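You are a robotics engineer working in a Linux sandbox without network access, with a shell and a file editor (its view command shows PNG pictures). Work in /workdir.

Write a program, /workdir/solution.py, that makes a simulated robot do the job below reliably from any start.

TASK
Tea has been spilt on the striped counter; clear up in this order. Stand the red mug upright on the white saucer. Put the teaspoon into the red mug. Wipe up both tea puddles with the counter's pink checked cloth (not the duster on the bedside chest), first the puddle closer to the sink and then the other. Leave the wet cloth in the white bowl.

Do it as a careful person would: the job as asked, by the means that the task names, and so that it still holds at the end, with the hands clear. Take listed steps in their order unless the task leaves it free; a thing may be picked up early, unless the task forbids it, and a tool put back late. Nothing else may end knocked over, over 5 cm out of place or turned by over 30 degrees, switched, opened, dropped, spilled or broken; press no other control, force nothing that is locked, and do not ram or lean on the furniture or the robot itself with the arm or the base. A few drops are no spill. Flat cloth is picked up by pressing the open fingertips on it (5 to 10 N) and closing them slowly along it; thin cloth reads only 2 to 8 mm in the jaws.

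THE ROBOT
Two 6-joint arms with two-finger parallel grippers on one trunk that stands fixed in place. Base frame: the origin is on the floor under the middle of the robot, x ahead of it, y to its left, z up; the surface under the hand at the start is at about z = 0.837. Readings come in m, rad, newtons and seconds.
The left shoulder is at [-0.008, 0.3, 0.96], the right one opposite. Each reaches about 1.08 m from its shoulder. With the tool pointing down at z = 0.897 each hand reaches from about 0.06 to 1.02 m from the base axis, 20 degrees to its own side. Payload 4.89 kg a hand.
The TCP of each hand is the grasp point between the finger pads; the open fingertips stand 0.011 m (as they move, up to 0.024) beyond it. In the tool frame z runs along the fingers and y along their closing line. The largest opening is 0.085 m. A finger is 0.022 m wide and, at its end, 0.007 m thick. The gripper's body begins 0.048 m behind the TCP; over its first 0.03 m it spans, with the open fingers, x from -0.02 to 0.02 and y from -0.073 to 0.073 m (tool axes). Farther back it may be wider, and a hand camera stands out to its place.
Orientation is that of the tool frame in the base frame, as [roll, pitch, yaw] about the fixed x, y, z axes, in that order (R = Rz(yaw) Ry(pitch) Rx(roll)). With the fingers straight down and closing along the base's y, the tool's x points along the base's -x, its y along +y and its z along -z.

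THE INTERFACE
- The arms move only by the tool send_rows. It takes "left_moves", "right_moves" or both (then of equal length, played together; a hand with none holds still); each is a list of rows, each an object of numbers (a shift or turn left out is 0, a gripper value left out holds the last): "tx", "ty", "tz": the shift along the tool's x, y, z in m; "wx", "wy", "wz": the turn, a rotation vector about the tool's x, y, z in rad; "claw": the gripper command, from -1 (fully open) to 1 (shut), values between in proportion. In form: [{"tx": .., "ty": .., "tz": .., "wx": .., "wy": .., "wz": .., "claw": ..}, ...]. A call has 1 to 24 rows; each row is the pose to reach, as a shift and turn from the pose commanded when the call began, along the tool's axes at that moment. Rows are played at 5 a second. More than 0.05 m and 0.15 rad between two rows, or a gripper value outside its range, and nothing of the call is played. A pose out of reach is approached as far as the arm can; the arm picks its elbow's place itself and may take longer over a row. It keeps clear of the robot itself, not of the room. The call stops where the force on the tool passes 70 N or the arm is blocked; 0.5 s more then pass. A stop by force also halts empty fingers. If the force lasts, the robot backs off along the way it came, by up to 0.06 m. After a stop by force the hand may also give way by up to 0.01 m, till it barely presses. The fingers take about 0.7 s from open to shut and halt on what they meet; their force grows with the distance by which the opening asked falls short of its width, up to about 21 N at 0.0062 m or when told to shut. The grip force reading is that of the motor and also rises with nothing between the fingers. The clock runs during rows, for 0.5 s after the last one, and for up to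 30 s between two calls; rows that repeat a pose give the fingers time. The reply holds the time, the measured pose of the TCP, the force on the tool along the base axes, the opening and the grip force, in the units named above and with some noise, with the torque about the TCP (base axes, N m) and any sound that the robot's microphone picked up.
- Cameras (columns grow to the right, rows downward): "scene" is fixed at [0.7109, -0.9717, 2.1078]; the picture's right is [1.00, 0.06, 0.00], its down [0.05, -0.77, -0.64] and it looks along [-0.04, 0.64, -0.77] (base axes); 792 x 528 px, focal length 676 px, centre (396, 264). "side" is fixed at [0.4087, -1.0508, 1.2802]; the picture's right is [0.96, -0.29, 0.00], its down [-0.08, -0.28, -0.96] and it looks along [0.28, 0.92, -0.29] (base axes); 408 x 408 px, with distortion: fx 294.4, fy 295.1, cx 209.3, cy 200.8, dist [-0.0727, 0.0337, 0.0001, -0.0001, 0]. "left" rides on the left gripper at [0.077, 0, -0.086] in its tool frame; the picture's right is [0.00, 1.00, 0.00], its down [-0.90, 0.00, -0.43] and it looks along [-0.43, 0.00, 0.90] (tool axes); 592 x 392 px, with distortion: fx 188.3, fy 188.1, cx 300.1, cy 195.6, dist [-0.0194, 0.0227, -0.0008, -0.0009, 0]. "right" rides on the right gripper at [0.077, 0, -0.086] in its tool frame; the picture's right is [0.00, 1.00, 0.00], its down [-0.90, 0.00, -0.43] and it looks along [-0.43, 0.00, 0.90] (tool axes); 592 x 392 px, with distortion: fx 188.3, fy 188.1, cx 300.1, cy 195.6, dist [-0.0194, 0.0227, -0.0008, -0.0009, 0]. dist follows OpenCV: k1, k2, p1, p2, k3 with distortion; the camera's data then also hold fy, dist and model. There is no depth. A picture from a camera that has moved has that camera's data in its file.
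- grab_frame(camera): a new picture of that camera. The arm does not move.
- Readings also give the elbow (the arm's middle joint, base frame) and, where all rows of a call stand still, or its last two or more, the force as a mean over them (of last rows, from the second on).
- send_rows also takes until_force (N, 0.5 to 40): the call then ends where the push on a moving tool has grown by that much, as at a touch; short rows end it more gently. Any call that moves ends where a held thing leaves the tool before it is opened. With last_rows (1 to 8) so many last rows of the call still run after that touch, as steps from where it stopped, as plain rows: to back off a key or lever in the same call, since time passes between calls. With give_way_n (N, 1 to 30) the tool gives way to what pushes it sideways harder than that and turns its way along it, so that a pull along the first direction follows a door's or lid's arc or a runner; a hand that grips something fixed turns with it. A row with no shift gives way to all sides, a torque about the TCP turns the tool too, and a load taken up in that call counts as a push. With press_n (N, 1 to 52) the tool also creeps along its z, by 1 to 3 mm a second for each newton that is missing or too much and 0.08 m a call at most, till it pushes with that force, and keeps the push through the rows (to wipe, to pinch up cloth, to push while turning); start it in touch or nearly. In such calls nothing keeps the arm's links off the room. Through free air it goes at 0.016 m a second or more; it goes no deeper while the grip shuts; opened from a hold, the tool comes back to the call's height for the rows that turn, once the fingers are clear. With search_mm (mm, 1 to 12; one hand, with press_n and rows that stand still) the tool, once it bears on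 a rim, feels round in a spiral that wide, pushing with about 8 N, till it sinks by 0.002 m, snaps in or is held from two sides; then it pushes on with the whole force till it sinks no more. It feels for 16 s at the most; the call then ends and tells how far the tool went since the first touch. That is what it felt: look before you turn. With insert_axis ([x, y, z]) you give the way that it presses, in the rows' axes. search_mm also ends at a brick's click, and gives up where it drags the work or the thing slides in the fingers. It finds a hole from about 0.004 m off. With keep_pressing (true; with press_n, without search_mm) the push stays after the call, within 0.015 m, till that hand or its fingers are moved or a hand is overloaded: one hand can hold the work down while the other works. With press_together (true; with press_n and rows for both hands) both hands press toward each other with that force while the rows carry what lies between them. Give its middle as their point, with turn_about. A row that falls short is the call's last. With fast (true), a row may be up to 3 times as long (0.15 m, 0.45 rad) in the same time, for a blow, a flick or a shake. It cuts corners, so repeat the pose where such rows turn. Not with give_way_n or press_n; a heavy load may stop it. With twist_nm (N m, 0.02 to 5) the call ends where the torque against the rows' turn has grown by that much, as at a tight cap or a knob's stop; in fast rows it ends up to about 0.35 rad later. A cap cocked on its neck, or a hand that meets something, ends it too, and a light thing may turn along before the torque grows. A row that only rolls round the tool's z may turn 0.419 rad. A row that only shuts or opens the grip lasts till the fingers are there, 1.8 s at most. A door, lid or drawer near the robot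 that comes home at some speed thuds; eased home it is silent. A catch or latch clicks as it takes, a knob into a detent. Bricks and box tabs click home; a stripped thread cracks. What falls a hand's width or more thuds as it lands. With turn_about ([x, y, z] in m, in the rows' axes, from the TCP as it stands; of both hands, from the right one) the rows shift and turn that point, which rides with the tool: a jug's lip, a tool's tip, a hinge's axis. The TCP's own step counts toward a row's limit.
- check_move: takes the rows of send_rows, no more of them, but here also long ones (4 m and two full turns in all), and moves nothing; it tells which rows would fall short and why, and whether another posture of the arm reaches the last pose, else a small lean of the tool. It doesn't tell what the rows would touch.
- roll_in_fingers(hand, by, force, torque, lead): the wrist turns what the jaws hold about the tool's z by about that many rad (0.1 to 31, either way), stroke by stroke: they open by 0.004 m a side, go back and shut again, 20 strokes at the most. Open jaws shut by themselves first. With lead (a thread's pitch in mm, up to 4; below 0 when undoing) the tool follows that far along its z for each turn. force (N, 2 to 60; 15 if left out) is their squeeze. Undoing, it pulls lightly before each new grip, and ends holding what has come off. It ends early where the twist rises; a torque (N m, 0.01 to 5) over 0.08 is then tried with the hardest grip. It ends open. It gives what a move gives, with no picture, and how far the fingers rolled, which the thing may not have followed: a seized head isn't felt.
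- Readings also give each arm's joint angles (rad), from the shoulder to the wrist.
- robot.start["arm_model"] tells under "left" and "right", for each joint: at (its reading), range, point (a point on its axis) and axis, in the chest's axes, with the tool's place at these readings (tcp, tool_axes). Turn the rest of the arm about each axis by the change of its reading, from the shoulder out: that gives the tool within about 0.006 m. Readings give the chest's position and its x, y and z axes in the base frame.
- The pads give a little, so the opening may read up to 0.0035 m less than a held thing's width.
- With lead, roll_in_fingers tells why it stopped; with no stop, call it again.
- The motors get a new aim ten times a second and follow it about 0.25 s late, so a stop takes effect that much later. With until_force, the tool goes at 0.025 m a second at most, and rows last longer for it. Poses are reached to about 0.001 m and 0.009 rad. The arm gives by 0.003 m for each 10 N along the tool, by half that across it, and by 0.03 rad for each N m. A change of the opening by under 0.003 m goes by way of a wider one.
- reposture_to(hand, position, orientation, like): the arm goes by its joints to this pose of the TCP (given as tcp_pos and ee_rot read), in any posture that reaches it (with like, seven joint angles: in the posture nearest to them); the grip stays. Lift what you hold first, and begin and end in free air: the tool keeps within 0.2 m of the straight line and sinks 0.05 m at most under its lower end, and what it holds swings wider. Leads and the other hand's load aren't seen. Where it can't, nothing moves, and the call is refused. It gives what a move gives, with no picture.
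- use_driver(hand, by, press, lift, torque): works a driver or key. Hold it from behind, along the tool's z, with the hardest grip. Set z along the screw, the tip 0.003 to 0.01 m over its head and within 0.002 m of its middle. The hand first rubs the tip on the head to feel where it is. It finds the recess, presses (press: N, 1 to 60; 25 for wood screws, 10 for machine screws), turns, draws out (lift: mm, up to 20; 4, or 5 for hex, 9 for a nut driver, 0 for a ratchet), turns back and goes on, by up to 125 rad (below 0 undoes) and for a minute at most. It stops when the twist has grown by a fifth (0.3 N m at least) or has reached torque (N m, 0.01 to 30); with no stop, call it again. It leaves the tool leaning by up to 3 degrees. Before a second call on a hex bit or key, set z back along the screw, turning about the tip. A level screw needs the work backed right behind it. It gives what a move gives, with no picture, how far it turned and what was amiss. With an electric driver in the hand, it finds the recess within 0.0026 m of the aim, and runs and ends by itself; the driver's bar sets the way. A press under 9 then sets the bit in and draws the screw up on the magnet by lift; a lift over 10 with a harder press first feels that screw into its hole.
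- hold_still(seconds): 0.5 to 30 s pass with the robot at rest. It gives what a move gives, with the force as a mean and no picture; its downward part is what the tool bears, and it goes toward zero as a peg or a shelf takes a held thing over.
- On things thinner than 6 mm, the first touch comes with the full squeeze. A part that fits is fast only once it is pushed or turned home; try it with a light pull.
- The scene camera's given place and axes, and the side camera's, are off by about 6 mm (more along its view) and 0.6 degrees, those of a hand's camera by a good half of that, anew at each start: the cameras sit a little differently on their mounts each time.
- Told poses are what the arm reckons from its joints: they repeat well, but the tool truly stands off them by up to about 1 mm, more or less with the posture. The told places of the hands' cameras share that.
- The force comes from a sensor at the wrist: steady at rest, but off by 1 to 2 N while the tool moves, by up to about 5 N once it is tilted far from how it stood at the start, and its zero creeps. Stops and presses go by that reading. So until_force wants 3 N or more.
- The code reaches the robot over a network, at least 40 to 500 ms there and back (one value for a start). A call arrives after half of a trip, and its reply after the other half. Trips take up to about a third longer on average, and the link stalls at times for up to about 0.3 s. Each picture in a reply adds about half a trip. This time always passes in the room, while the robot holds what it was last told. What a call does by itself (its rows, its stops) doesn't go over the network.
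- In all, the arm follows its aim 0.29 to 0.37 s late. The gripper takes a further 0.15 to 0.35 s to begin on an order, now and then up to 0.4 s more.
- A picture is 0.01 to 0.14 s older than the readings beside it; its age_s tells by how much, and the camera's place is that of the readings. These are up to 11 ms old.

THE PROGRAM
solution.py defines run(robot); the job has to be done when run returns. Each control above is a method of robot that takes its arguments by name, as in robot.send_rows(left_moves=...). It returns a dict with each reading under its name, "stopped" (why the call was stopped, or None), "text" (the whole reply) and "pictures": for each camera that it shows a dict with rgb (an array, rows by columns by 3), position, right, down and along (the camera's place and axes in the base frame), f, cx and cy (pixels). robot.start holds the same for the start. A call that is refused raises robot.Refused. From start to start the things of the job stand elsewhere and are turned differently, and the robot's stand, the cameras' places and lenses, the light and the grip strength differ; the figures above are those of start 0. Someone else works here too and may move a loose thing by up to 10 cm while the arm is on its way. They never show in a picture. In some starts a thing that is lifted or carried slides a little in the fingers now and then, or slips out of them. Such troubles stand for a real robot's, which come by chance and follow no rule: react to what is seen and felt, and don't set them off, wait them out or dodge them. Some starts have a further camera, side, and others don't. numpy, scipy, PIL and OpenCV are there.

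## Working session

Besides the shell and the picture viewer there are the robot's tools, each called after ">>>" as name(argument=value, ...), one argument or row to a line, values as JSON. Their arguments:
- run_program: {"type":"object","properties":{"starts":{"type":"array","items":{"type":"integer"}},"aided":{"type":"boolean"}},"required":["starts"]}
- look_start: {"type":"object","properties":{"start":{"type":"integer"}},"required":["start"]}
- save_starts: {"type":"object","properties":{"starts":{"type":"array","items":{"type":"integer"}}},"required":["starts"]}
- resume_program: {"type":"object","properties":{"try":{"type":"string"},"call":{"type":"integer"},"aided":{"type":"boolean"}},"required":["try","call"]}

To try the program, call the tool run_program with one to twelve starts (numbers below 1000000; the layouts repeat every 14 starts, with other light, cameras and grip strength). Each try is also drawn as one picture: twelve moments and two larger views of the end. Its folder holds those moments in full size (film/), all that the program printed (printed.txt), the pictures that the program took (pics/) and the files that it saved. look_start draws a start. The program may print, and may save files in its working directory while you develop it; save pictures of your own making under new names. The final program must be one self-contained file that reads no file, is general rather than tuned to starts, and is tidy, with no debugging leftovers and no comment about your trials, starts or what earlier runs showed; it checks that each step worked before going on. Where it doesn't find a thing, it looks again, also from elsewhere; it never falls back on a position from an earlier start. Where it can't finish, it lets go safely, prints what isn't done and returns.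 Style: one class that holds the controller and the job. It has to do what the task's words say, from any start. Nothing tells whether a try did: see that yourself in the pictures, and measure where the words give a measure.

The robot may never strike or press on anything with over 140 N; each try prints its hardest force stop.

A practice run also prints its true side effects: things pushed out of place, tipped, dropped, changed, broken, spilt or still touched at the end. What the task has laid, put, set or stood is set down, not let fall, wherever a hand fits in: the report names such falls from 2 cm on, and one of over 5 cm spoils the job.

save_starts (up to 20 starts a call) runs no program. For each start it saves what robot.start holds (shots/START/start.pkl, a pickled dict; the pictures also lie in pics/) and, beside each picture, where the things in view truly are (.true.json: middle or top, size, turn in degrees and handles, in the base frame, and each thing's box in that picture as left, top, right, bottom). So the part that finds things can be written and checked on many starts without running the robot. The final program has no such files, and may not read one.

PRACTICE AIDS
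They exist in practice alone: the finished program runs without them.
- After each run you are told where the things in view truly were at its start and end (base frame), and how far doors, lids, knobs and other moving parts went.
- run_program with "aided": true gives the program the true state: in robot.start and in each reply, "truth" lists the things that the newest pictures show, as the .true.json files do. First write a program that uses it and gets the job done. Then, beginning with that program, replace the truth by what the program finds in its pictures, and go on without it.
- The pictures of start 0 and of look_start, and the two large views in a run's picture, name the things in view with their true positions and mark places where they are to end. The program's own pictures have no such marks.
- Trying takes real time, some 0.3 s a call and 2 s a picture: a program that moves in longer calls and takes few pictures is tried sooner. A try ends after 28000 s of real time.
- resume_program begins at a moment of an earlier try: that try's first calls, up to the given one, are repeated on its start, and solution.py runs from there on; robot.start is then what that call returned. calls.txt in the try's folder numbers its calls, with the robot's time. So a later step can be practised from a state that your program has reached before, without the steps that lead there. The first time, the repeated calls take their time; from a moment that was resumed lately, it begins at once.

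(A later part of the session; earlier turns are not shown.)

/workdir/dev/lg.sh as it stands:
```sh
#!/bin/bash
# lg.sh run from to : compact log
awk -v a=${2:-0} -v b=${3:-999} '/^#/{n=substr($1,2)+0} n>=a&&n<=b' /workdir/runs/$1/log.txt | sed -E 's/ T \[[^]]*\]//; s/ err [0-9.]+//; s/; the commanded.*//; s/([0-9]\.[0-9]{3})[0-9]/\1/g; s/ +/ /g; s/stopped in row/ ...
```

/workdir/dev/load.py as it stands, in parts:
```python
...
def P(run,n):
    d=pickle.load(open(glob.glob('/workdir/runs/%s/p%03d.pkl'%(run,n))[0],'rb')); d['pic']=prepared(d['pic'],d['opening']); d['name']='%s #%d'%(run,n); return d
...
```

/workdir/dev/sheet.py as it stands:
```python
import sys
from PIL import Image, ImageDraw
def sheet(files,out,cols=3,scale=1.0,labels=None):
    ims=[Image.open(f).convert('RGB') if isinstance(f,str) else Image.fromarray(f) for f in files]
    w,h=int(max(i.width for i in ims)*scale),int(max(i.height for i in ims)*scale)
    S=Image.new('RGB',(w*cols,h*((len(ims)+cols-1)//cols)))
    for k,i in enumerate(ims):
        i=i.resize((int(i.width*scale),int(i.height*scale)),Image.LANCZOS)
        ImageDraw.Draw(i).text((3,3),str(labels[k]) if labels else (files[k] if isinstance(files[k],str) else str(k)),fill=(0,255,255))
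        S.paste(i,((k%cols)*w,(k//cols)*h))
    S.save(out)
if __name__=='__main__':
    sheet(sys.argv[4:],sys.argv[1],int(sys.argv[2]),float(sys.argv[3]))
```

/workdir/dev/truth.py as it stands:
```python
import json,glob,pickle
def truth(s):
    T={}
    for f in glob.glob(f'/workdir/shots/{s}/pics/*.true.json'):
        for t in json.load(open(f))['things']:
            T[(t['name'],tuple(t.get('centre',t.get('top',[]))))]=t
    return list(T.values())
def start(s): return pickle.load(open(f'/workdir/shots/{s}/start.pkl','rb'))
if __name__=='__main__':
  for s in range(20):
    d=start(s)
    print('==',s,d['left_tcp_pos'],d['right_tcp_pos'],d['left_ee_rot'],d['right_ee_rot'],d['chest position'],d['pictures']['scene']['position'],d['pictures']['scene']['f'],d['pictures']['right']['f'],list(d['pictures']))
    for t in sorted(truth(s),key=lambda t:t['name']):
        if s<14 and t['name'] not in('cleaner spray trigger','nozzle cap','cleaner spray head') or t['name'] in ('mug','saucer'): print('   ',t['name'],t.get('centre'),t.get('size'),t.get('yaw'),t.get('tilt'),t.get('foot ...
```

>>> run_program(
  starts=[112,113,2004,3105,4218,5331,6444,7557,8670,9783,10896,12009],
  aided=false,
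)

```text
start 112: the program ran to its end; ended at 404 s after 268 calls; force stops 0; side effects: saucer on the floor; saucer was pushed out of place; picture: runs/017_start112/film.png
truly, at the start (base frame, m): mug middle [0.958, -0.401, 0.884], turned 109.0 degrees; saucer middle [0.513, -0.337, 0.847], turned 176.0 degrees; teaspoon middle [0.408, -0.045, 0.844], turned -129.0 degrees; checked cloth middle [0.612, 0.313, 0.847], its own corners [[0.541, 0.263, 0.848], [0.537, 0.345, 0.842], [0.537, 0.347, 0.855], [0.534, 0.28, 0.852]], 19% lying open; cereal bowl middle [0.41, 0.36, 0.871], turned 35.0 degrees; cleaner spray head middle [0.442, -0.616, 0.953], turned -20.0 degrees; cleaner spray trigger middle [0.42, -0.608, 1.014], turned to -0.0 degrees (shut 0.0, open 22.0); sink plug middle [0.455, -0.512, 0.851], turned -90.0 degrees; sponge middle [0.34, -0.512, 0.853]
truly, at the end (base frame, m): mug middle [0.966, -0.414, 0.884], turned 99.0 degrees; saucer middle [0.23, -0.21, 0.01], turned 148.0 degrees; teaspoon middle [0.408, -0.045, 0.844], turned -129.0 degrees; checked cloth middle [0.612, 0.313, 0.847], its own corners [[0.541, 0.263, 0.848], [0.537, 0.345, 0.842], [0.537, 0.347, 0.855], [0.534, 0.28, 0.852]], 19% lying open; cereal bowl middle [0.41, 0.36, 0.871], turned 35.0 degrees; cleaner spray head middle [0.442, -0.616, 0.953], turned -20.0 degrees; cleaner spray trigger middle [0.42, -0.608, 1.014], turned to -0.0 degrees (shut 0.0, open 22.0); nozzle cap middle [0.465, -0.722, 1.031], turned -110.0 degrees; cleaner spray bottle middle [0.46, -0.622, 0.921], turned -20.0 degrees; washing-up liquid middle [0.465, -0.722, 0.935], turned -110.0 degrees; mug middle [0.338, -0.615, 0.884], turned 70.0 degrees; tumbler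 middle [0.34, -0.729, 0.883], turned -90.0 degrees; sink plug middle [0.455, -0.512, 0.851], turned -90.0 degrees; sponge middle [0.34, -0.512, 0.853]
truly, parts that move: cleaner spray trigger turns from 0 (shut) to 22 (open) degrees: -0 at the start, -0 to -0 on the way, -0 at the end; tap nozzle turns from 0 (shut) to 28 (open) degrees: -0 at the start, -0 to -0 on the way, -0 at the end; tap hose turns from 0 (shut) to 22 (open) degrees: -0 at the start, -0 to -0 on the way, -0 at the end; top counter drawer slides from 0 (shut) to 380 (open) mm: 0 at the start, 0 to 0 on the way, -0 at the end; tap lever turns from 0 (shut) to 90 (open) degrees: 0 at the start, 0 to 0 on the way, 0 at the end; tap spout turns from 0 (shut) to 60 (open) degrees: -0 at the start, -0 to -0 on the way, -0 at the end
Trying to stand the mug on the saucer: the saucer is no longer under the hand
Trying to stand the mug on the saucer: no sight of the saucer
Trying to stand the mug on the saucer: no sight of the saucer
Trying to stand the mug on the saucer: no sight of the saucer
Trying to stand the mug on the saucer: no sight of the saucer
Trying to stand the mug on the saucer: no sight of the saucer
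Trying to stand the mug on the saucer: no close sight of the saucer
Trying to stand the mug on the saucer: no close sight of the saucer
Not done: stand the mug on the saucer; put the spoon into the mug; wipe the puddle nearer the sink; wipe the other puddle; leave the cloth in the bowl; see the mug still on the saucer

start 113: the program ran to its end; ended at 190 s after 94 calls; force stops 0; side effects: none; picture: runs/017_start113/film.png
truly, at the start (base frame, m): mug middle [0.888, -0.375, 0.884], turned -30.0 degrees; saucer middle [0.386, -0.202, 0.847], turned -175.0 degrees; teaspoon middle [0.436, 0.106, 0.844], turned -162.0 degrees; checked cloth middle [0.662, 0.363, 0.847], its own corners [[0.591, 0.313, 0.848], [0.587, 0.395, 0.842], [0.587, 0.397, 0.855], [0.584, 0.33, 0.852]], 19% lying open; cereal bowl middle [0.409, 0.402, 0.871], turned 105.0 degrees; cleaner spray head middle [0.492, -0.569, 0.953], turned -20.0 degrees; cleaner spray trigger middle [0.47, -0.561, 1.014], turned to -0.0 degrees (shut 0.0, open 22.0); sink plug middle [0.505, -0.465, 0.851], turned -90.0 degrees; sponge middle [0.39, -0.465, 0.853]
truly, at the end (base frame, m): mug middle [0.401, -0.214, 0.891], turned -33.0 degrees; saucer middle [0.386, -0.202, 0.847], turned -175.0 degrees; teaspoon middle [0.405, -0.199, 0.913], turned -173.0 degrees; checked cloth middle [0.41, 0.404, 0.875], its own corners [[0.36, 0.368, 0.877], [0.354, 0.43, 0.884], [0.355, 0.438, 0.892], [0.352, 0.372, 0.891]], 11% lying open; cereal bowl middle [0.409, 0.402, 0.871], turned 105.0 degrees; cleaner spray head middle [0.492, -0.569, 0.953], turned -20.0 degrees; nozzle cap middle [0.515, -0.675, 1.031], turned -110.0 degrees; cleaner spray trigger middle [0.47,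 -0.561, 1.014], turned to -0.0 degrees (shut 0.0, open 22.0); washing-up liquid middle [0.515, -0.675, 0.935], turned -110.0 degrees; cleaner spray bottle middle [0.51, -0.575, 0.921], turned -20.0 degrees; mug middle [0.388, -0.567, 0.884], turned 70.0 degrees; tumbler middle [0.39, -0.682, 0.883], turned -90.0 degrees; sponge middle [0.39, -0.465, 0.853]; sink plug middle [0.505, -0.465, 0.851], turned -90.0 degrees
truly, parts that move: cleaner spray trigger turns from 0 (shut) to 22 (open) degrees: -0 at the start, -0 to -0 on the way, -0 at the end; tap nozzle turns from 0 (shut) to 28 (open) degrees: -0 at the start, -0 to -0 on the way, -0 at the end; top counter drawer slides from 0 (shut) to 380 (open) mm: 0 at the start, 0 to 0 on the way, 0 at the end; right sink cupboard door turns from 0 (shut) to 100 (open) degrees: 0 at the start, 0 to 0 on the way, 0 at the end; tap lever turns from 0 (shut) to 90 (open) degrees: 0 at the start, 0 to 0 on the way, 0 at the end; tap hose turns from 0 (shut) to 22 (open) degrees: -0 at the start, -0 to -0 on the way, -0 at the end; middle counter drawer slides from 0 (shut) to 380 (open) mm: 0 at the start, 0 to 0 on the way, 0 at the end
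All done.

start 2004: the program ran to its end; ended at 199 s after 94 calls; force stops 0; side effects: none; picture: runs/017_start2004/film.png
truly, at the start (base frame, m): mug middle [0.818, -0.064, 0.884], turned -91.0 degrees; saucer middle [0.442, -0.17, 0.847], turned -176.0 degrees; teaspoon middle [0.515, 0.246, 0.844], turned 65.0 degrees; checked cloth middle [0.662, 0.413, 0.847], its own corners [[0.591, 0.363, 0.848], [0.587, 0.445, 0.842], [0.587, 0.447, 0.855], [0.584, 0.38, 0.852]], 19% lying open; cereal bowl middle [0.481, 0.43, 0.871], turned -165.0 degrees; cleaner spray head middle [0.492, -0.526, 0.953], turned -20.0 degrees; cleaner spray trigger middle [0.47, -0.518, 1.014], turned to -0.0 degrees (shut 0.0, open 22.0); sink plug middle [0.505, -0.422, 0.851], turned -90.0 degrees; sponge middle [0.39, -0.422, 0.853]
truly, at the end (base frame, m): mug middle [0.442, -0.185, 0.891], turned -90.0 degrees; saucer middle [0.442, -0.17, 0.847], turned -176.0 degrees; teaspoon middle [0.433, -0.181, 0.912], turned 87.0 degrees; checked cloth middle [0.482, 0.431, 0.874], its own corners [[0.434, 0.393, 0.877], [0.425, 0.455, 0.879], [0.426, 0.462, 0.887], [0.423, 0.399, 0.894]], 11% lying open; cereal bowl middle [0.481, 0.43, 0.871], turned -174.0 degrees; nozzle cap middle [0.515, -0.632, 1.031], turned -110.0 degrees; cleaner spray head middle [0.492, -0.526, 0.953], turned -20.0 degrees; cleaner spray trigger middle [0.47, -0.518, 1.014], turned to -0.0 degrees (shut 0.0, open 22.0); washing-up liquid middle [0.515, -0.632, 0.935], turned -110.0 degrees; cleaner spray bottle middle [0.51, -0.532, 0.921], turned -20.0 degrees; tumbler middle [0.39, -0.639, 0.883], turned -90.0 degrees; mug middle [0.388, -0.524, 0.884], turned 70.0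 degrees; sponge middle [0.39, -0.422, 0.853]
truly, parts that move: cleaner spray trigger turns from 0 (shut) to 22 (open) degrees: -0 at the start, -0 to -0 on the way, -0 at the end; tap nozzle turns from 0 (shut) to 28 (open) degrees: -0 at the start, -0 to -0 on the way, -0 at the end; top counter drawer slides from 0 (shut) to 380 (open) mm: 0 at the start, 0 to 0 on the way, 0 at the end; right sink cupboard door turns from 0 (shut) to 100 (open) degrees: 0 at the start, 0 to 0 on the way, 0 at the end; tap lever turns from 0 (shut) to 90 (open) degrees: 0 at the start, 0 to 0 on the way, 0 at the end; middle counter drawer slides from 0 (shut) to 380 (open) mm: 0 at the start, 0 to 0 on the way, 0 at the end
All done.

start 3105: the program ran to its end; ended at 209 s after 100 calls; force stops 0; side effects: none; picture: runs/017_start3105/film.png
truly, at the start (base frame, m): mug middle [0.835, -0.396, 0.884], turned -18.0 degrees; saucer middle [0.386, -0.303, 0.847], turned 4.0 degrees; teaspoon middle [0.487, 0.124, 0.844], turned 127.0 degrees; checked cloth middle [0.662, 0.363, 0.847], its own corners [[0.591, 0.313, 0.848], [0.587, 0.395, 0.842], [0.587, 0.397, 0.855], [0.584, 0.33, 0.852]], 19% lying open; cereal bowl middle [0.456, 0.361, 0.871], turned -134.0 degrees
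truly, at the end (base frame, m): mug middle [0.404, -0.304, 0.891], turned -15.0 degrees; saucer middle [0.386, -0.303, 0.847], turned 4.0 degrees; teaspoon middle [0.396, -0.317, 0.913], turned 122.0 degrees; checked cloth middle [0.458, 0.362, 0.876], its own corners [[0.408, 0.326, 0.876], [0.403, 0.389, 0.879], [0.404, 0.397, 0.886], [0.396, 0.334, 0.895]], 11% lying open; cereal bowl middle [0.456, 0.361, 0.871], turned -134.0 degrees; cleaner spray head middle [0.525, -0.628, 0.953], turned -20.0 degrees; cleaner spray trigger middle [0.503, -0.62, 1.014], turned to -0.0 degrees (shut 0.0, open 22.0); nozzle cap middle [0.548, -0.735, 1.031], turned -110.0 degrees; cleaner spray bottle middle [0.543, -0.635, 0.921], turned -20.0 degrees; washing-up liquid middle [0.548, -0.735, 0.935], turned -110.0 degrees; mug middle [0.421, -0.628, 0.884], turned 70.0 degrees; tumbler middle [0.423, -0.742, 0.883], turned -90.0 degrees; sponge middle [0.423, -0.525, 0.853]; sink plug middle [0.538, -0.525, 0.851], turned -90.0 degrees
truly, parts that move: cleaner spray trigger turns from 0 (shut) to 22 (open) degrees: -0 at the start, -0 to -0 on the way, -0 at the end; tap nozzle turns from 0 (shut) to 28 (open) degrees: -0 at the start, -0 to -0 on the way, -0 at the end; top counter drawer slides from 0 (shut) to 380 (open) mm: 0 at the start, 0 to 0 on the way, 0 at the end; middle counter drawer slides from 0 (shut) to 380 (open) mm: 0 at the start, 0 to 0 on the way, 0 at the end; tap lever turns from 0 (shut) to 90 (open) degrees: 0 at the start, 0 to 0 on the way, 0 at the end; tap hose turns from 0 (shut) to 22 (open) degrees: -0 at the start, -0 to -0 on the way, -0 at the end
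Trying to wipe the puddle nearer the sink: stopped in row 10 (left hand): the held thing left the tool; the commanded pose is now the measured one
All done.

start 4218: the program ran to its end; ended at 183 s after 94 calls; force stops 0; side effects: none; picture: runs/017_start4218/film.png
truly, at the start (base frame, m): mug middle [0.982, -0.269, 0.884], turned 77.0 degrees; saucer middle [0.452, -0.204, 0.847], turned -10.0 degrees; teaspoon middle [0.339, 0.049, 0.844], turned 149.0 degrees; checked cloth middle [0.612, 0.313, 0.847], its own corners [[0.541, 0.263, 0.848], [0.537, 0.345, 0.842], [0.537, 0.347, 0.855], [0.534, 0.28, 0.852]], 19% lying open; cereal bowl middle [0.346, 0.319, 0.871], turned -154.0 degrees; tap nozzle middle [0.891, 0.418, 1.048], turned to -0.0 degrees (shut 0.0, open 28.0)
truly, at the end (base frame, m): mug middle [0.456, -0.187, 0.891], turned 76.0 degrees; saucer middle [0.452, -0.204, 0.847], turned -10.0 degrees; teaspoon middle [0.47, -0.213, 0.912], turned 139.0 degrees; checked cloth middle [0.347, 0.322, 0.875], its own corners [[0.312, 0.27, 0.878], [0.285, 0.327, 0.882], [0.284, 0.335, 0.89], [0.301, 0.272, 0.891]], 11% lying open; cereal bowl middle [0.346, 0.319, 0.871], turned -154.0 degrees; cleaner spray head middle [0.442, -0.592, 0.953], turned -20.0 degrees; nozzle cap middle [0.465, -0.699, 1.031], turned -110.0 degrees; cleaner spray trigger middle [0.42, -0.584, 1.014], turned to -0.0 degrees (shut 0.0, open 22.0); washing-up liquid middle [0.465, -0.699, 0.935], turned -110.0 degrees; cleaner spray bottle middle [0.46, -0.599, 0.921], turned -20.0 degrees; mug middle [0.338, -0.592, 0.884], turned 70.0 degrees; tumbler middle [0.34, -0.706, 0.883], turned -90.0 degrees; sink plug middle [0.455,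 -0.489, 0.851], turned -90.0 degrees; sponge middle [0.34, -0.489, 0.853]
truly, parts that move: tap nozzle turns from 0 (shut) to 28 (open) degrees: -0 at the start, -0 to -0 on the way, -0 at the end; cleaner spray trigger turns from 0 (shut) to 22 (open) degrees: -0 at the start, -0 to -0 on the way, -0 at the end; tap hose turns from 0 (shut) to 22 (open) degrees: -0 at the start, -0 to -0 on the way, -0 at the end; top counter drawer slides from 0 (shut) to 380 (open) mm: 0 at the start, 0 to 0 on the way, 0 at the end; right sink cupboard door turns from 0 (shut) to 100 (open) degrees: 0 at the start, 0 to 0 on the way, 0 at the end; tap lever turns from 0 (shut) to 90 (open) degrees: 0 at the start, 0 to 0 on the way, 0 at the end; middle counter drawer slides from 0 (shut) to 380 (open) mm: 0 at the start, 0 to 0 on the way, 0 at the end
All done.

start 5331: the program ran to its end; ended at 215 s after 92 calls; force stops 0; side effects: none; picture: runs/017_start5331/film.png
truly, at the start (base frame, m): mug middle [0.835, -0.396, 0.884], turned -18.0 degrees; saucer middle [0.386, -0.303, 0.847], turned 4.0 degrees; teaspoon middle [0.487, 0.124, 0.844], turned 127.0 degrees; checked cloth middle [0.662, 0.363, 0.847], its own corners [[0.591, 0.313, 0.848], [0.587, 0.395, 0.842], [0.587, 0.397, 0.855], [0.584, 0.33, 0.852]], 19% lying open; cereal bowl middle [0.456, 0.361, 0.871], turned -134.0 degrees; cleaner spray trigger middle [0.503, -0.621, 1.014], turned to -0.0 degrees (shut 0.0, open 22.0); cleaner spray head middle [0.525, -0.629, 0.953], turned -20.0 degrees; sponge middle [0.423, -0.525, 0.853]; sink plug middle [0.538, -0.525, 0.851], turned -90.0 degrees
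truly, at the end (base frame, m): mug middle [0.406, -0.304, 0.891], turned -15.0 degrees; saucer middle [0.386, -0.303, 0.847], turned 4.0 degrees; teaspoon middle [0.4, -0.316, 0.913], turned 123.0 degrees; checked cloth middle [0.458, 0.364, 0.875], its own corners [[0.408, 0.327, 0.875], [0.398, 0.376, 0.876], [0.402, 0.396, 0.89], [0.399, 0.331, 0.891]], 11% lying open; cereal bowl middle [0.456, 0.361, 0.871], turned -134.0 degrees; cleaner spray head middle [0.525, -0.629, 0.953], turned -20.0 degrees; cleaner spray trigger middle [0.503, -0.621, 1.014], turned to -0.0 degrees (shut 0.0, open 22.0); nozzle cap middle [0.548, -0.735, 1.031], turned -110.0 degrees; cleaner spray bottle middle [0.543, -0.635, 0.921], turned -20.0 degrees; washing-up liquid middle [0.548, -0.735, 0.935], turned -110.0 degrees; mug middle [0.421, -0.628, 0.884], turned 70.0 degrees; tumbler middle [0.423, -0.742, 0.883], turned -90.0 degrees; sponge middle [0.423, -0.525, 0.853]; sink plug middle [0.538, -0.525, 0.851], turned -90.0 degrees
truly, parts that move: cleaner spray trigger turns from 0 (shut) to 22 (open) degrees: -0 at the start, -0 to -0 on the way, -0 at the end; tap nozzle turns from 0 (shut) to 28 (open) degrees: -0 at the start, -0 to -0 on the way, -0 at the end; top counter drawer slides from 0 (shut) to 380 (open) mm: 0 at the start, 0 to 0 on the way, 0 at the end; tap lever turns from 0 (shut) to 90 (open) degrees: 0 at the start, 0 to 0 on the way, 0 at the end
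All done.

start 6444: the program ran to its end; ended at 258 s after 139 calls; force stops 0; side effects: none; picture: runs/017_start6444/film.png
truly, at the start (base frame, m): mug middle [0.982, -0.269, 0.884], turned 77.0 degrees; saucer middle [0.452, -0.204, 0.847], turned -10.0 degrees; teaspoon middle [0.339, 0.049, 0.844], turned 149.0 degrees; checked cloth middle [0.612, 0.313, 0.847], its own corners [[0.541, 0.263, 0.848], [0.537, 0.345, 0.842], [0.537, 0.347, 0.855], [0.534, 0.28, 0.852]], 19% lying open; cereal bowl middle [0.346, 0.319, 0.871], turned -154.0 degrees; cleaner spray head middle [0.442, -0.593, 0.953], turned -20.0 degrees; cleaner spray trigger middle [0.42, -0.585, 1.014], turned to -0.0 degrees (shut 0.0, open 22.0); sink plug middle [0.455, -0.489, 0.851], turned -90.0 degrees; tap nozzle middle [0.891, 0.418, 1.048], turned to -0.0 degrees (shut 0.0, open 28.0)
truly, at the end (base frame, m): mug middle [0.462, -0.191, 0.891], turned 71.0 degrees; saucer middle [0.452, -0.204, 0.847], turned -10.0 degrees; teaspoon middle [0.473, -0.219, 0.913], turned 145.0 degrees; checked cloth middle [0.348, 0.318, 0.875], its own corners [[0.288, 0.299, 0.881], [0.304, 0.358, 0.872], [0.307, 0.367, 0.883], [0.28, 0.314, 0.896]], 10% lying open; cereal bowl middle [0.346, 0.319, 0.871], turned -154.0 degrees; cleaner spray head middle [0.442, -0.593, 0.953], turned -20.0 degrees; nozzle cap middle [0.465, -0.699, 1.031], turned -110.0 degrees; cleaner spray trigger middle [0.42, -0.585, 1.014], turned to -0.0 degrees (shut 0.0, open 22.0); washing-up liquid middle [0.465, -0.699, 0.935], turned -110.0 degrees; cleaner spray bottle middle [0.46, -0.599, 0.921], turned -20.0 degrees; mug middle [0.338, -0.592, 0.884], turned 70.0 degrees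; tumbler middle [0.34, -0.706, 0.883], turned -90.0 degrees; sink plug middle [0.455, -0.489, 0.851], turned -90.0 degrees; sponge middle [0.34, -0.489, 0.853]
truly, parts that move: cleaner spray trigger turns from 0 (shut) to 22 (open) degrees: -0 at the start, -0 to -0 on the way, -0 at the end; tap nozzle turns from 0 (shut) to 28 (open) degrees: -0 at the start, -0 to -0 on the way, -0 at the end; tap hose turns from 0 (shut) to 22 (open) degrees: -0 at the start, -0 to -0 on the way, -0 at the end; top counter drawer slides from 0 (shut) to 380 (open) mm: 0 at the start, 0 to 0 on the way, 0 at the end; right sink cupboard door turns from 0 (shut) to 100 (open) degrees: 0 at the start, 0 to 0 on the way, 0 at the end; middle counter drawer slides from 0 (shut) to 380 (open) mm: 0 at the start, 0 to 0 on the way, 0 at the end; tap lever turns from 0 (shut) to 90 (open) degrees: 0 at the start, 0 to 0 on the way, 0 at the end
Trying to put the spoon into the mug: the fingers have no firm hold on the spoon
Trying to put the spoon into the mug: the spoon is no longer under the hand
All done.

start 7557: the program ran to its end; ended at 193 s after 94 calls; force stops 0; side effects: none; picture: runs/017_start7557/film.png
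truly, at the start (base frame, m): mug middle [0.835, -0.396, 0.884], turned -18.0 degrees; saucer middle [0.386, -0.303, 0.847], turned 4.0 degrees; teaspoon middle [0.487, 0.124, 0.844], turned 127.0 degrees; checked cloth middle [0.662, 0.363, 0.847], its own corners [[0.591, 0.313, 0.848], [0.587, 0.395, 0.842], [0.587, 0.397, 0.855], [0.584, 0.33, 0.852]], 19% lying open; cereal bowl middle [0.456, 0.361, 0.871], turned -134.0 degrees
truly, at the end (base frame, m): mug middle [0.404, -0.306, 0.891], turned -15.0 degrees; saucer middle [0.386, -0.303, 0.847], turned 4.0 degrees; teaspoon middle [0.398, -0.317, 0.913], turned 121.0 degrees; checked cloth middle [0.457, 0.366, 0.875], its own corners [[0.405, 0.33, 0.876], [0.403, 0.393, 0.883], [0.403, 0.4, 0.894], [0.397, 0.335, 0.891]], 11% lying open; cereal bowl middle [0.456, 0.361, 0.871], turned -134.0 degrees; cleaner spray head middle [0.525, -0.628, 0.953], turned -20.0 degrees; cleaner spray trigger middle [0.503, -0.62, 1.014], turned to -0.0 degrees (shut 0.0, open 22.0); nozzle cap middle [0.548, -0.735, 1.031], turned -110.0 degrees; cleaner spray bottle middle [0.543, -0.635, 0.921], turned -20.0 degrees; washing-up liquid middle [0.548, -0.735, 0.935], turned -110.0 degrees; mug middle [0.421, -0.628, 0.884], turned 70.0 degrees; tumbler middle [0.423, -0.742, 0.883], turned -90.0 degrees; sponge middle [0.423, -0.525, 0.853]; sink plug middle [0.538, -0.525, 0.851], turned -90.0 degrees
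truly, parts that move: cleaner spray trigger turns from 0 (shut) to 22 (open) degrees: -0 at the start, -0 to -0 on the way, -0 at the end; tap nozzle turns from 0 (shut) to 28 (open) degrees: -0 at the start, -0 to -0 on the way, -0 at the end; top counter drawer slides from 0 (shut) to 380 (open) mm: 0 at the start, 0 to 0 on the way, 0 at the end; middle counter drawer slides from 0 (shut) to 380 (open) mm: 0 at the start, 0 to 0 on the way, 0 at the end; tap lever turns from 0 (shut) to 90 (open) degrees: 0 at the start, 0 to 0 on the way, 0 at the end; tap hose turns from 0 (shut) to 22 (open) degrees: -0 at the start, -0 to -0 on the way, -0 at the end
All done.

start 8670: the program ran to its end; ended at 188 s after 95 calls; force stops 0; side effects: none; picture: runs/017_start8670/film.png
truly, at the start (base frame, m): mug middle [0.982, -0.269, 0.884], turned 77.0 degrees; saucer middle [0.452, -0.204, 0.847], turned -10.0 degrees; teaspoon middle [0.339, 0.049, 0.844], turned 149.0 degrees; checked cloth middle [0.612, 0.313, 0.847], its own corners [[0.541, 0.263, 0.848], [0.537, 0.345, 0.842], [0.537, 0.347, 0.855], [0.534, 0.28, 0.852]], 19% lying open; cereal bowl middle [0.346, 0.319, 0.871], turned -154.0 degrees; cleaner spray head middle [0.442, -0.593, 0.953], turned -20.0 degrees; cleaner spray trigger middle [0.42, -0.585, 1.014], turned to -0.0 degrees (shut 0.0, open 22.0); nozzle cap middle [0.465, -0.699, 1.031], turned -110.0 degrees; washing-up liquid middle [0.465, -0.699, 0.935], turned -110.0 degrees; cleaner spray bottle middle [0.46, -0.599, 0.921], turned -20.0 degrees; mug middle [0.338, -0.592, 0.884], turned 70.0 degrees; tumbler middle [0.34, -0.706, 0.883], turned -90.0 degrees; sponge middle [0.34, -0.489, 0.853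]; sink plug middle [0.455, -0.489, 0.851], turned -90.0 degrees
truly, at the end (base frame, m): mug middle [0.457, -0.189, 0.891], turned 77.0 degrees; saucer middle [0.452, -0.204, 0.847], turned -10.0 degrees; teaspoon middle [0.47, -0.218, 0.913], turned 145.0 degrees; checked cloth middle [0.348, 0.322, 0.875], its own corners [[0.352, 0.26, 0.875], [0.292, 0.293, 0.875], [0.288, 0.296, 0.885], [0.338, 0.255, 0.891]], 11% lying open; cereal bowl middle [0.346, 0.319, 0.871], turned -154.0 degrees; cleaner spray head middle [0.442, -0.593, 0.953], turned -20.0 degrees; nozzle cap middle [0.465, -0.699, 1.031], turned -110.0 degrees; cleaner spray trigger middle [0.42, -0.585, 1.014], turned to -0.0 degrees (shut 0.0, open 22.0); washing-up liquid middle [0.465, -0.699, 0.935], turned -110.0 degrees; cleaner spray bottle middle [0.46, -0.599, 0.921], turned -20.0 degrees; mug middle [0.338, -0.592, 0.884], turned 70.0 degrees; tumbler middle [0.34, -0.706, 0.883], turned -90.0 degrees; sink plug middle [0.455, -0.489, 0.851], turned -90.0 degrees; sponge middle [0.34, -0.489, 0.853]
truly, parts that move: cleaner spray trigger turns from 0 (shut) to 22 (open) degrees: -0 at the start, -0 to -0 on the way, -0 at the end; tap nozzle turns from 0 (shut) to 28 (open) degrees: -0 at the start, -0 to -0 on the way, -0 at the end; tap hose turns from 0 (shut) to 22 (open) degrees: -0 at the start, -0 to -0 on the way, -0 at the end; top counter drawer slides from 0 (shut) to 380 (open) mm: 0 at the start, 0 to 0 on the way, 0 at the end; right sink cupboard door turns from 0 (shut) to 100 (open) degrees: 0 at the start, 0 to 0 on the way, 0 at the end; tap lever turns from 0 (shut) to 90 (open) degrees: 0 at the start, 0 to 0 on the way, 0 at the end; middle counter drawer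 slides from 0 (shut) to 380 (open) mm: 0 at the start, 0 to 0 on the way, 0 at the end
All done.

start 9783: the program ran to its end; ended at 181 s after 92 calls; force stops 0; side effects: none; picture: runs/017_start9783/film.png
truly, at the start (base frame, m): mug middle [0.835, -0.396, 0.884], turned -18.0 degrees; saucer middle [0.386, -0.303, 0.847], turned 4.0 degrees; teaspoon middle [0.487, 0.124, 0.844], turned 127.0 degrees; checked cloth middle [0.662, 0.363, 0.847], its own corners [[0.591, 0.313, 0.848], [0.587, 0.395, 0.842], [0.587, 0.397, 0.855], [0.584, 0.33, 0.852]], 19% lying open; cereal bowl middle [0.456, 0.361, 0.871], turned -134.0 degrees; cleaner spray trigger middle [0.503, -0.621, 1.014], turned to -0.0 degrees (shut 0.0, open 22.0); cleaner spray head middle [0.525, -0.629, 0.953], turned -20.0 degrees; sponge middle [0.423, -0.525, 0.853]; sink plug middle [0.538, -0.525, 0.851], turned -90.0 degrees
truly, at the end (base frame, m): mug middle [0.403, -0.304, 0.891], turned -14.0 degrees; saucer middle [0.386, -0.303, 0.847], turned 4.0 degrees; teaspoon middle [0.396, -0.317, 0.913], turned 122.0 degrees; checked cloth middle [0.457, 0.363, 0.875], its own corners [[0.407, 0.327, 0.877], [0.401, 0.389, 0.883], [0.402, 0.398, 0.892], [0.397, 0.332, 0.893]], 11% lying open; cereal bowl middle [0.456, 0.361, 0.871], turned -134.0 degrees; cleaner spray head middle [0.525, -0.629, 0.953], turned -20.0 degrees; cleaner spray trigger middle [0.503, -0.621, 1.014], turned to -0.0 degrees (shut 0.0, open 22.0); nozzle cap middle [0.548, -0.735, 1.031], turned -110.0 degrees; cleaner spray bottle middle [0.543, -0.635, 0.921], turned -20.0 degrees; washing-up liquid middle [0.548, -0.735, 0.935], turned -110.0 degrees; mug middle [0.421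, -0.628, 0.884], turned 70.0 degrees; tumbler middle [0.423, -0.742, 0.883], turned -90.0 degrees; sponge middle [0.423, -0.525, 0.853]; sink plug middle [0.538, -0.525, 0.851], turned -90.0 degrees
truly, parts that move: cleaner spray trigger turns from 0 (shut) to 22 (open) degrees: -0 at the start, -0 to -0 on the way, -0 at the end; tap nozzle turns from 0 (shut) to 28 (open) degrees: -0 at the start, -0 to -0 on the way, -0 at the end; top counter drawer slides from 0 (shut) to 380 (open) mm: 0 at the start, 0 to 0 on the way, 0 at the end; middle counter drawer slides from 0 (shut) to 380 (open) mm: 0 at the start, 0 to 0 on the way, 0 at the end; tap lever turns from 0 (shut) to 90 (open) degrees: 0 at the start, 0 to 0 on the way, 0 at the end
All done.

start 10896: the program ran to its end; ended at 179 s after 92 calls; force stops 0; side effects: none; picture: runs/017_start10896/film.png
truly, at the start (base frame, m): mug middle [0.982, -0.269, 0.884], turned 77.0 degrees; saucer middle [0.452, -0.204, 0.847], turned -10.0 degrees; teaspoon middle [0.339, 0.049, 0.844], turned 149.0 degrees; checked cloth middle [0.612, 0.313, 0.847], its own corners [[0.541, 0.263, 0.848], [0.537, 0.345, 0.842], [0.537, 0.347, 0.855], [0.534, 0.28, 0.852]], 19% lying open; cereal bowl middle [0.346, 0.319, 0.871], turned -154.0 degrees; cleaner spray head middle [0.442, -0.593, 0.953], turned -20.0 degrees; cleaner spray trigger middle [0.42, -0.585, 1.014], turned to -0.0 degrees (shut 0.0, open 22.0); tap nozzle middle [0.891, 0.418, 1.048], turned to -0.0 degrees (shut 0.0, open 28.0); sink plug middle [0.455, -0.489, 0.851], turned -90.0 degrees
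truly, at the end (base frame, m): mug middle [0.458, -0.19, 0.891], turned 74.0 degrees; saucer middle [0.452, -0.204, 0.847], turned -10.0 degrees; teaspoon middle [0.47, -0.219, 0.913], turned 145.0 degrees; checked cloth middle [0.347, 0.321, 0.875], its own corners [[0.309, 0.271, 0.878], [0.285, 0.327, 0.883], [0.284, 0.335, 0.89], [0.3, 0.273, 0.892]], 11% lying open; cereal bowl middle [0.346, 0.319, 0.871], turned -154.0 degrees; cleaner spray head middle [0.442, -0.593, 0.953], turned -20.0 degrees; nozzle cap middle [0.465, -0.699, 1.031], turned -110.0 degrees; cleaner spray trigger middle [0.42, -0.585, 1.014], turned to -0.0 degrees (shut 0.0, open 22.0); washing-up liquid middle [0.465, -0.699, 0.935], turned -110.0 degrees; cleaner spray bottle middle [0.46, -0.599, 0.921], turned -20.0 degrees; mug middle [0.338, -0.592, 0.884], turned 70.0 degrees; tumbler middle [0.34, -0.706, 0.883], turned -90.0 degrees; sink plug middle [0.455, -0.489, 0.851], turned -90.0 degrees; sponge middle [0.34, -0.489, 0.853]
truly, parts that move: cleaner spray trigger turns from 0 (shut) to 22 (open) degrees: -0 at the start, -0 to -0 on the way, -0 at the end; tap nozzle turns from 0 (shut) to 28 (open) degrees: -0 at the start, -0 to -0 on the way, -0 at the end; tap hose turns from 0 (shut) to 22 (open) degrees: -0 at the start, -0 to -0 on the way, -0 at the end; top counter drawer slides from 0 (shut) to 380 (open) mm: 0 at the start, 0 to 0 on the way, 0 at the end; right sink cupboard door turns from 0 (shut) to 100 (open) degrees: 0 at the start, 0 to 0 on the way, 0 at the end; tap lever turns from 0 (shut) to 90 (open) degrees: 0 at the start, 0 to 0 on the way, 0 at the end; middle counter drawer slides from 0 (shut) to 380 (open) mm: 0 at the start, 0 to 0 on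 the way, 0 at the end
All done.

start 12009: the program ran to its end; ended at 188 s after 92 calls; force stops 0; side effects: none; picture: runs/017_start12009/film.png
truly, at the start (base frame, m): mug middle [0.835, -0.396, 0.884], turned -18.0 degrees; saucer middle [0.386, -0.303, 0.847], turned 4.0 degrees; teaspoon middle [0.487, 0.124, 0.844], turned 127.0 degrees; checked cloth middle [0.662, 0.363, 0.847], its own corners [[0.591, 0.313, 0.848], [0.587, 0.395, 0.842], [0.587, 0.397, 0.855], [0.584, 0.33, 0.852]], 19% lying open; cereal bowl middle [0.456, 0.361, 0.871], turned -134.0 degrees; cleaner spray trigger middle [0.503, -0.621, 1.014], turned to -0.0 degrees (shut 0.0, open 22.0); cleaner spray head middle [0.525, -0.629, 0.953], turned -20.0 degrees
truly, at the end (base frame, m): mug middle [0.404, -0.306, 0.891], turned -17.0 degrees; saucer middle [0.386, -0.303, 0.847], turned 4.0 degrees; teaspoon middle [0.396, -0.318, 0.913], turned 122.0 degrees; checked cloth middle [0.458, 0.365, 0.875], its own corners [[0.405, 0.33, 0.877], [0.402, 0.391, 0.882], [0.404, 0.399, 0.89], [0.397, 0.334, 0.892]], 11% lying open; cereal bowl middle [0.456, 0.361, 0.871], turned -134.0 degrees; cleaner spray head middle [0.525, -0.629, 0.953], turned -20.0 degrees; cleaner spray trigger middle [0.503, -0.621, 1.014], turned to -0.0 degrees (shut 0.0, open 22.0); nozzle cap middle [0.548, -0.735, 1.031], turned -110.0 degrees; cleaner spray bottle middle [0.543, -0.635, 0.921], turned -20.0 degrees; washing-up liquid middle [0.548, -0.735, 0.935], turned -110.0 degrees; mug middle [0.421, -0.628, 0.884], turned 70.0 degrees; tumbler middle [0.423, -0.742, 0.883], turned -90.0 degrees; sponge middle [0.423, -0.525, 0.853]; sink plug middle [0.538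, -0.525, 0.851], turned -90.0 degrees
truly, parts that move: cleaner spray trigger turns from 0 (shut) to 22 (open) degrees: -0 at the start, -0 to -0 on the way, -0 at the end; tap nozzle turns from 0 (shut) to 28 (open) degrees: -0 at the start, -0 to -0 on the way, -0 at the end; top counter drawer slides from 0 (shut) to 380 (open) mm: 0 at the start, 0 to 0 on the way, 0 at the end; middle counter drawer slides from 0 (shut) to 380 (open) mm: 0 at the start, 0 to 0 on the way, 0 at the end; tap lever turns from 0 (shut) to 90 (open) degrees: 0 at the start, 0 to 0 on the way, 0 at the end
All done.
```

```bash
cd /workdir; sed -n 22,44p runs/017_start112/calls.txt | cut -c1-330; ls runs/017_start112/pics | head -44; ls runs/017_start112/film; W=170 dev/lg.sh 011_start14 25 38
```

```text
22 30.6 s grab_frame
23 40.7 s send_rows
24 40.8 s grab_frame
25 43.6 s send_rows
26 43.6 s grab_frame
27 46.0 s send_rows
28 46.0 s grab_frame
29 47.0 s send_rows
30 49.3 s send_rows
31 51.0 s send_rows
32 52.5 s send_rows
33 56.8 s send_rows
34 56.8 s grab_frame
35 58.9 s send_rows
36 58.9 s grab_frame
37 61.0 s send_rows
38 61.0 s grab_frame
39 63.3 s send_rows
40 63.3 s grab_frame
41 68.3 s send_rows
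42 69.4 s send_rows
43 71.5 s send_rows
44 73.0 s send_rows
000_left.json
000_left.png
000_right.json
000_right.png
000_scene.json
000_scene.png
000_side.json
000_side.png
003_left.json
003_left.png
006_left.json
006_left.png
008_left.json
008_left.png
010_left.json
010_left.png
013_left.json
013_left.png
017_right.json
017_right.png
019_right.json
019_right.png
021_right.json
021_right.png
024_right.json
024_right.png
026_right.json
026_right.png
029_right.json
029_right.png
031_right.json
031_right.png
034_right.json
034_right.png
042_right.json
042_right.png
044_right.json
044_right.png
046_right.json
046_right.png
049_right.json
049_right.png
058_left.json
058_left.png
00_0s.png
01_27s.png
02_51s.png
03_76s.png
04_95s.png
05_124s.png
06_148s.png
07_188s.png
08_224s.png
09_284s.png
10_334s.png
11_404s.png
#25 45.7 r travel<view [ 0.903 -0.419 1.040 0.004 0.447 ] F [-0.5, -0.5, -0.6] o 0.085 0.1 
#26 look right
 find mug [ 0.964 -0.418 1.885 0. ] ERR [ 0.5 -0. ] -1 deg
#27 49.5 r travel<take_mug [ 0.948 -0.451 0.987 -0.403 0.204 ] F [0.5, -0.3, 0.5] o 0.04 0.1 
#28 look right
 find mug [ 0.964 -0.417 1.885 0. ] ERR [0.6 0.4] -1 deg
#29 50.9 r take_mug<mug_onto_saucer [ 0.948 -0.453 0.966 -0.394 0.197 ] F [-0.1, -0.2, 0.0] o 0.04 0.0 
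#30 53.4 r touch<take_mug [ 0.947 -0.452 0.925 -0.403 0.204 ] F [-0.1, -0.1, 0.0] o 0.04 0.1 {'until_force': 4} 
#31 54.5 r take<take_mug [ 0.947 -0.452 0.925 -0.402 0.199 ] F [-0.4, 0.2, 1.1] o 0.006 36.2 
#32 56.0 r take_mug<mug_onto_saucer [ 0.948 -0.452 0.965 -0.401 0.204 ] F [0.1, -0.3, -3.6] o 0.006 36.4 
#33 60.3 r travel<carry_over [ 0.494 -0.371 0.967 -0.401 0.203 ] F [-0.4, 0.3, -3.2] o 0.006 36.6 
#34 look right
 TRUE mug [0.506, -0.323, 0.926] 107.0 0
 find saucer [ 0.513 -0.337] ERR [ 0.3 -0.2]
#35 61.5 r carry_over<mug_onto_saucer [ 0.497 -0.371 0.967 -0.401 0.204 ] F [0.0, 0.1, -3.1] o 0.006 37.0 
#36 64.0 r touch<mug_onto_saucer [ 0.497 -0.372 0.931 -0.393 0.201 ] F [0.6, -0.2, -2.2] o 0.006 37.0 {'until_force': 3} row 5 (right hand): touch
#37 66.3 r release<mug_onto_saucer [ 0.498 -0.371 0.932 -0.394 0.201 ] F [-0.1, 0.0, 0.2] o 0.04 0.0 
#38 67.8 r release<mug_onto_saucer [ 0.496 -0.370 1.002 -0.394 0.202 ] F [-0.5, -0.2, 0.0] o 0.04 0.1 
```

View /workdir/runs/017_start112/film.png

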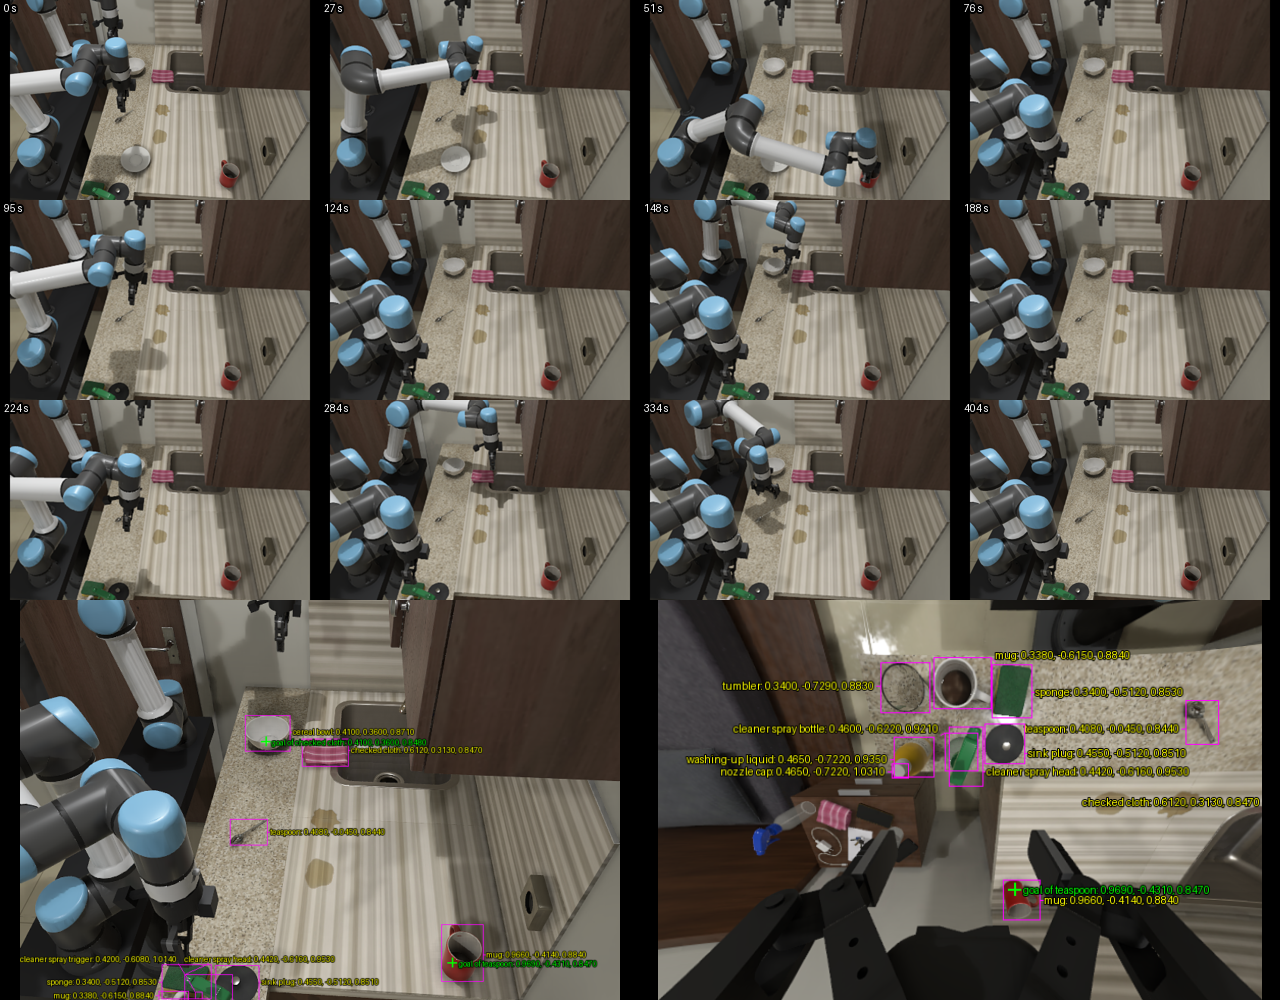

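```bash
cd /workdir/runs/017_start112/pics && for n in 034 042 044 046; do cat ${n}_right.json | tr -d ' \n' | cut -c1-330; echo; done; python3 /workdir/dev/sheet.py /tmp/q.png 2 1.2 034_right.png 042_right.png 044_right.png 046_right.png
```

```text
{"position":[0.8624,-0.417,1.0561],"right":[0.385,0.9229,0.0005],"down":[0.7352,-0.307,0.6043],"along":[0.5579,-0.2323,-0.7967],"f":188.3,"cx":300.1,"cy":195.6,"fy":188.1,"dist":[-0.0194,0.0227,-0.0008,-0.0009,0],"model":"radial","age_s":0.033}

{"position":[0.4111,-0.3388,1.0359],"right":[0.3845,0.9231,-0.0033],"down":[0.7399,-0.306,0.5991],"along":[0.552,-0.2328,-0.8006],"f":188.3,"cx":300.1,"cy":195.6,"fy":188.1,"dist":[-0.0194,0.0227,-0.0008,-0.0009,0],"model":"radial","age_s":0.04}

{"position":[0.324,-0.2989,1.0366],"right":[0.3862,0.9225,0.0028],"down":[0.7396,-0.3115,0.5967],"along":[0.5513,-0.2283,-0.8025],"f":188.3,"cx":300.1,"cy":195.6,"fy":188.1,"dist":[-0.0194,0.0227,-0.0008,-0.0009,0],"model":"radial","age_s":0.027}

{"position":[0.2396,-0.2555,1.0361],"right":[0.3886,0.9215,-0.0026],"down":[0.737,-0.3092,0.601],"along":[0.553,-0.2354,-0.7993],"f":188.3,"cx":300.1,"cy":195.6,"fy":188.1,"dist":[-0.0194,0.0227,-0.0008,-0.0009,0],"model":"radial","age_s":0.024}
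```

View /tmp/q.png

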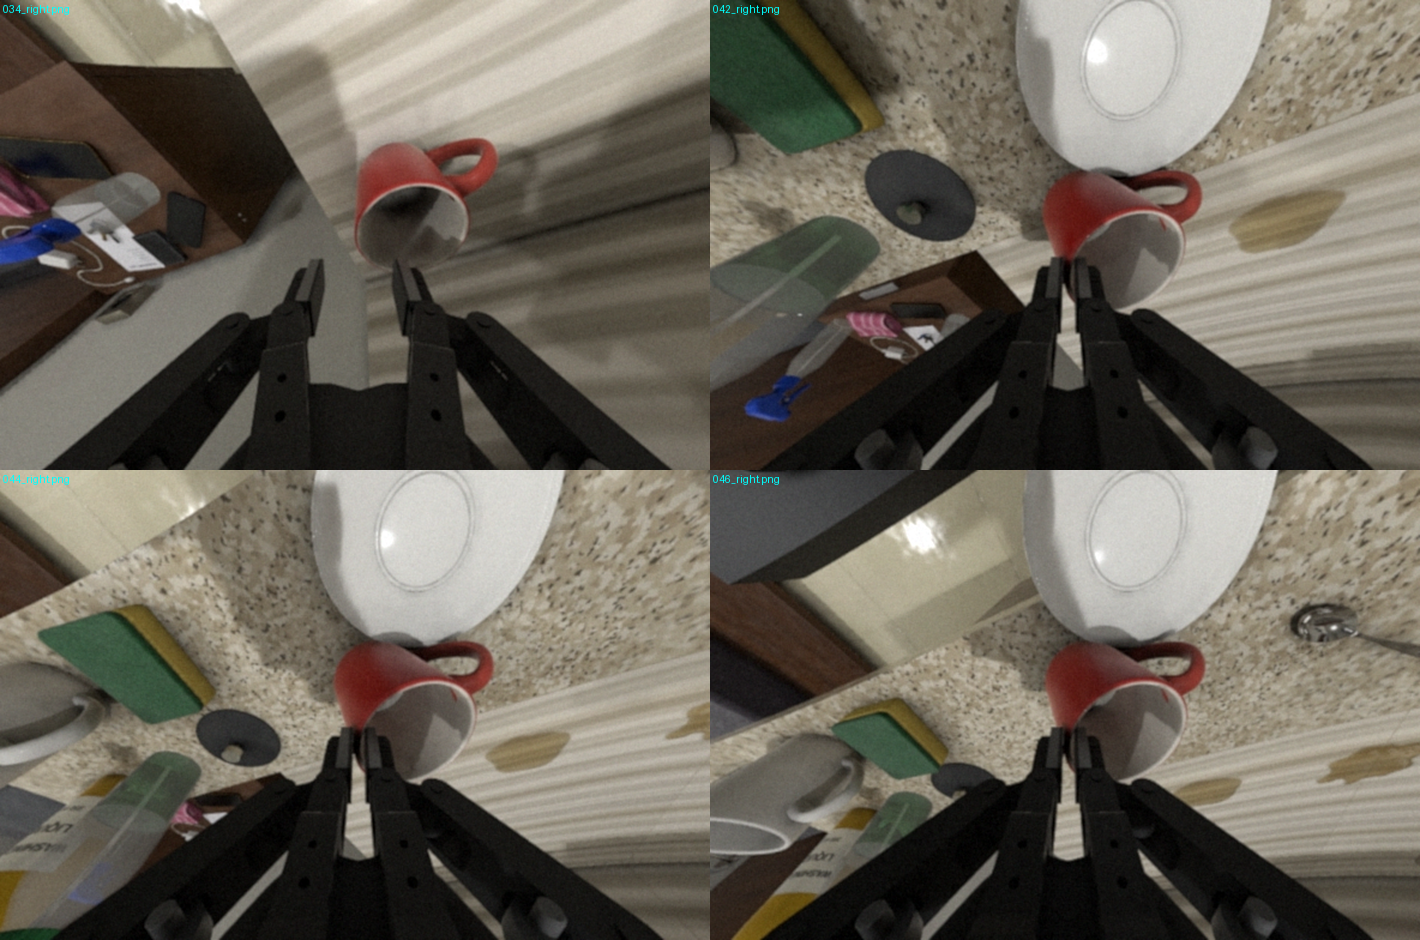

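```bash
cd /workdir/dev && cat t_slide.py; cat data.py | head -40; python3 - <<'E'
from load import *
from PIL import Image
sheet([np.asarray(P('011_start14',34)['pic']['rgb'],np.uint8)[60:330,180:480],np.array(Image.open('../runs/017_start112/pics/042_right.png').convert('RGB'))[60:330,180:480]],'/tmp/q.png',2,2.5,['normal','112'])
E
```

```text
from load import *
for d in allP(sys.argv[1],lambda d:len(d['load'])):
    b=placed(d['pose'],d['load'])[:,:3]
    if len(b)==6:
        t=d['true']['teaspoon']; a=b[0]-b[-1]
        print(d['name'],'spoon',np.round(1000*(np.array(t[0])-b.mean(0))),'tilt',t[2],'plan %.0f'%np.degrees(np.arcsin(-a[2]/norm(a))))
    elif d['load'][0,3]==0:
        t=tr(d,'mug'); print(d['name'],'mug',np.round(1000*(np.r_[t[:2],t[3]-0.0475]-b[0])),d['true']['mug'][2])
import pickle,glob,numpy as np,sys
sys.path.insert(0,'/workdir/dev')
from truth import truth,start
def things(L):
    T={}
    for t in L:
        n=t['name']
        if n=='mug':
            if t['centre'][1]<-0.5 and t['centre'][0]<0.5: continue
            a=np.radians(t['yaw']); T['mug']=np.r_[np.array(t['centre'][:2])-0.018*np.array([np.cos(a),np.sin(a)]),a]
        elif n=='teaspoon': T['spoon']=np.r_[t['centre'][:2],np.radians(t['yaw'])]
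        elif n in('saucer','cereal bowl','checked cloth','cleaner spray head'): T[n.split()[-1]]=np.array(t['centre'][:2])
    return T
def views(tags,runs='006_*'):
    for d in sorted(glob.glob('/workdir/runs/'+runs)):
        s=int(d.split('start')[1]); T=things(truth(s%14))
        for f in sorted(glob.glob(d+'/v*.pkl')):
            _,cam,tag=f.split('/')[-1][:-4].split('_')
            if tag in tags or cam+tag in tags:
                st=pickle.load(open(f,'rb')); yield f'{s} {cam} {tag}',st['pictures'][cam],T
def startviews(cams,rng=range(20)):
    for s in rng:
        d=start(s); T=things(truth(s))
        for c in cams: yield f'{s} {c} start',d['pictures'][c],T
```

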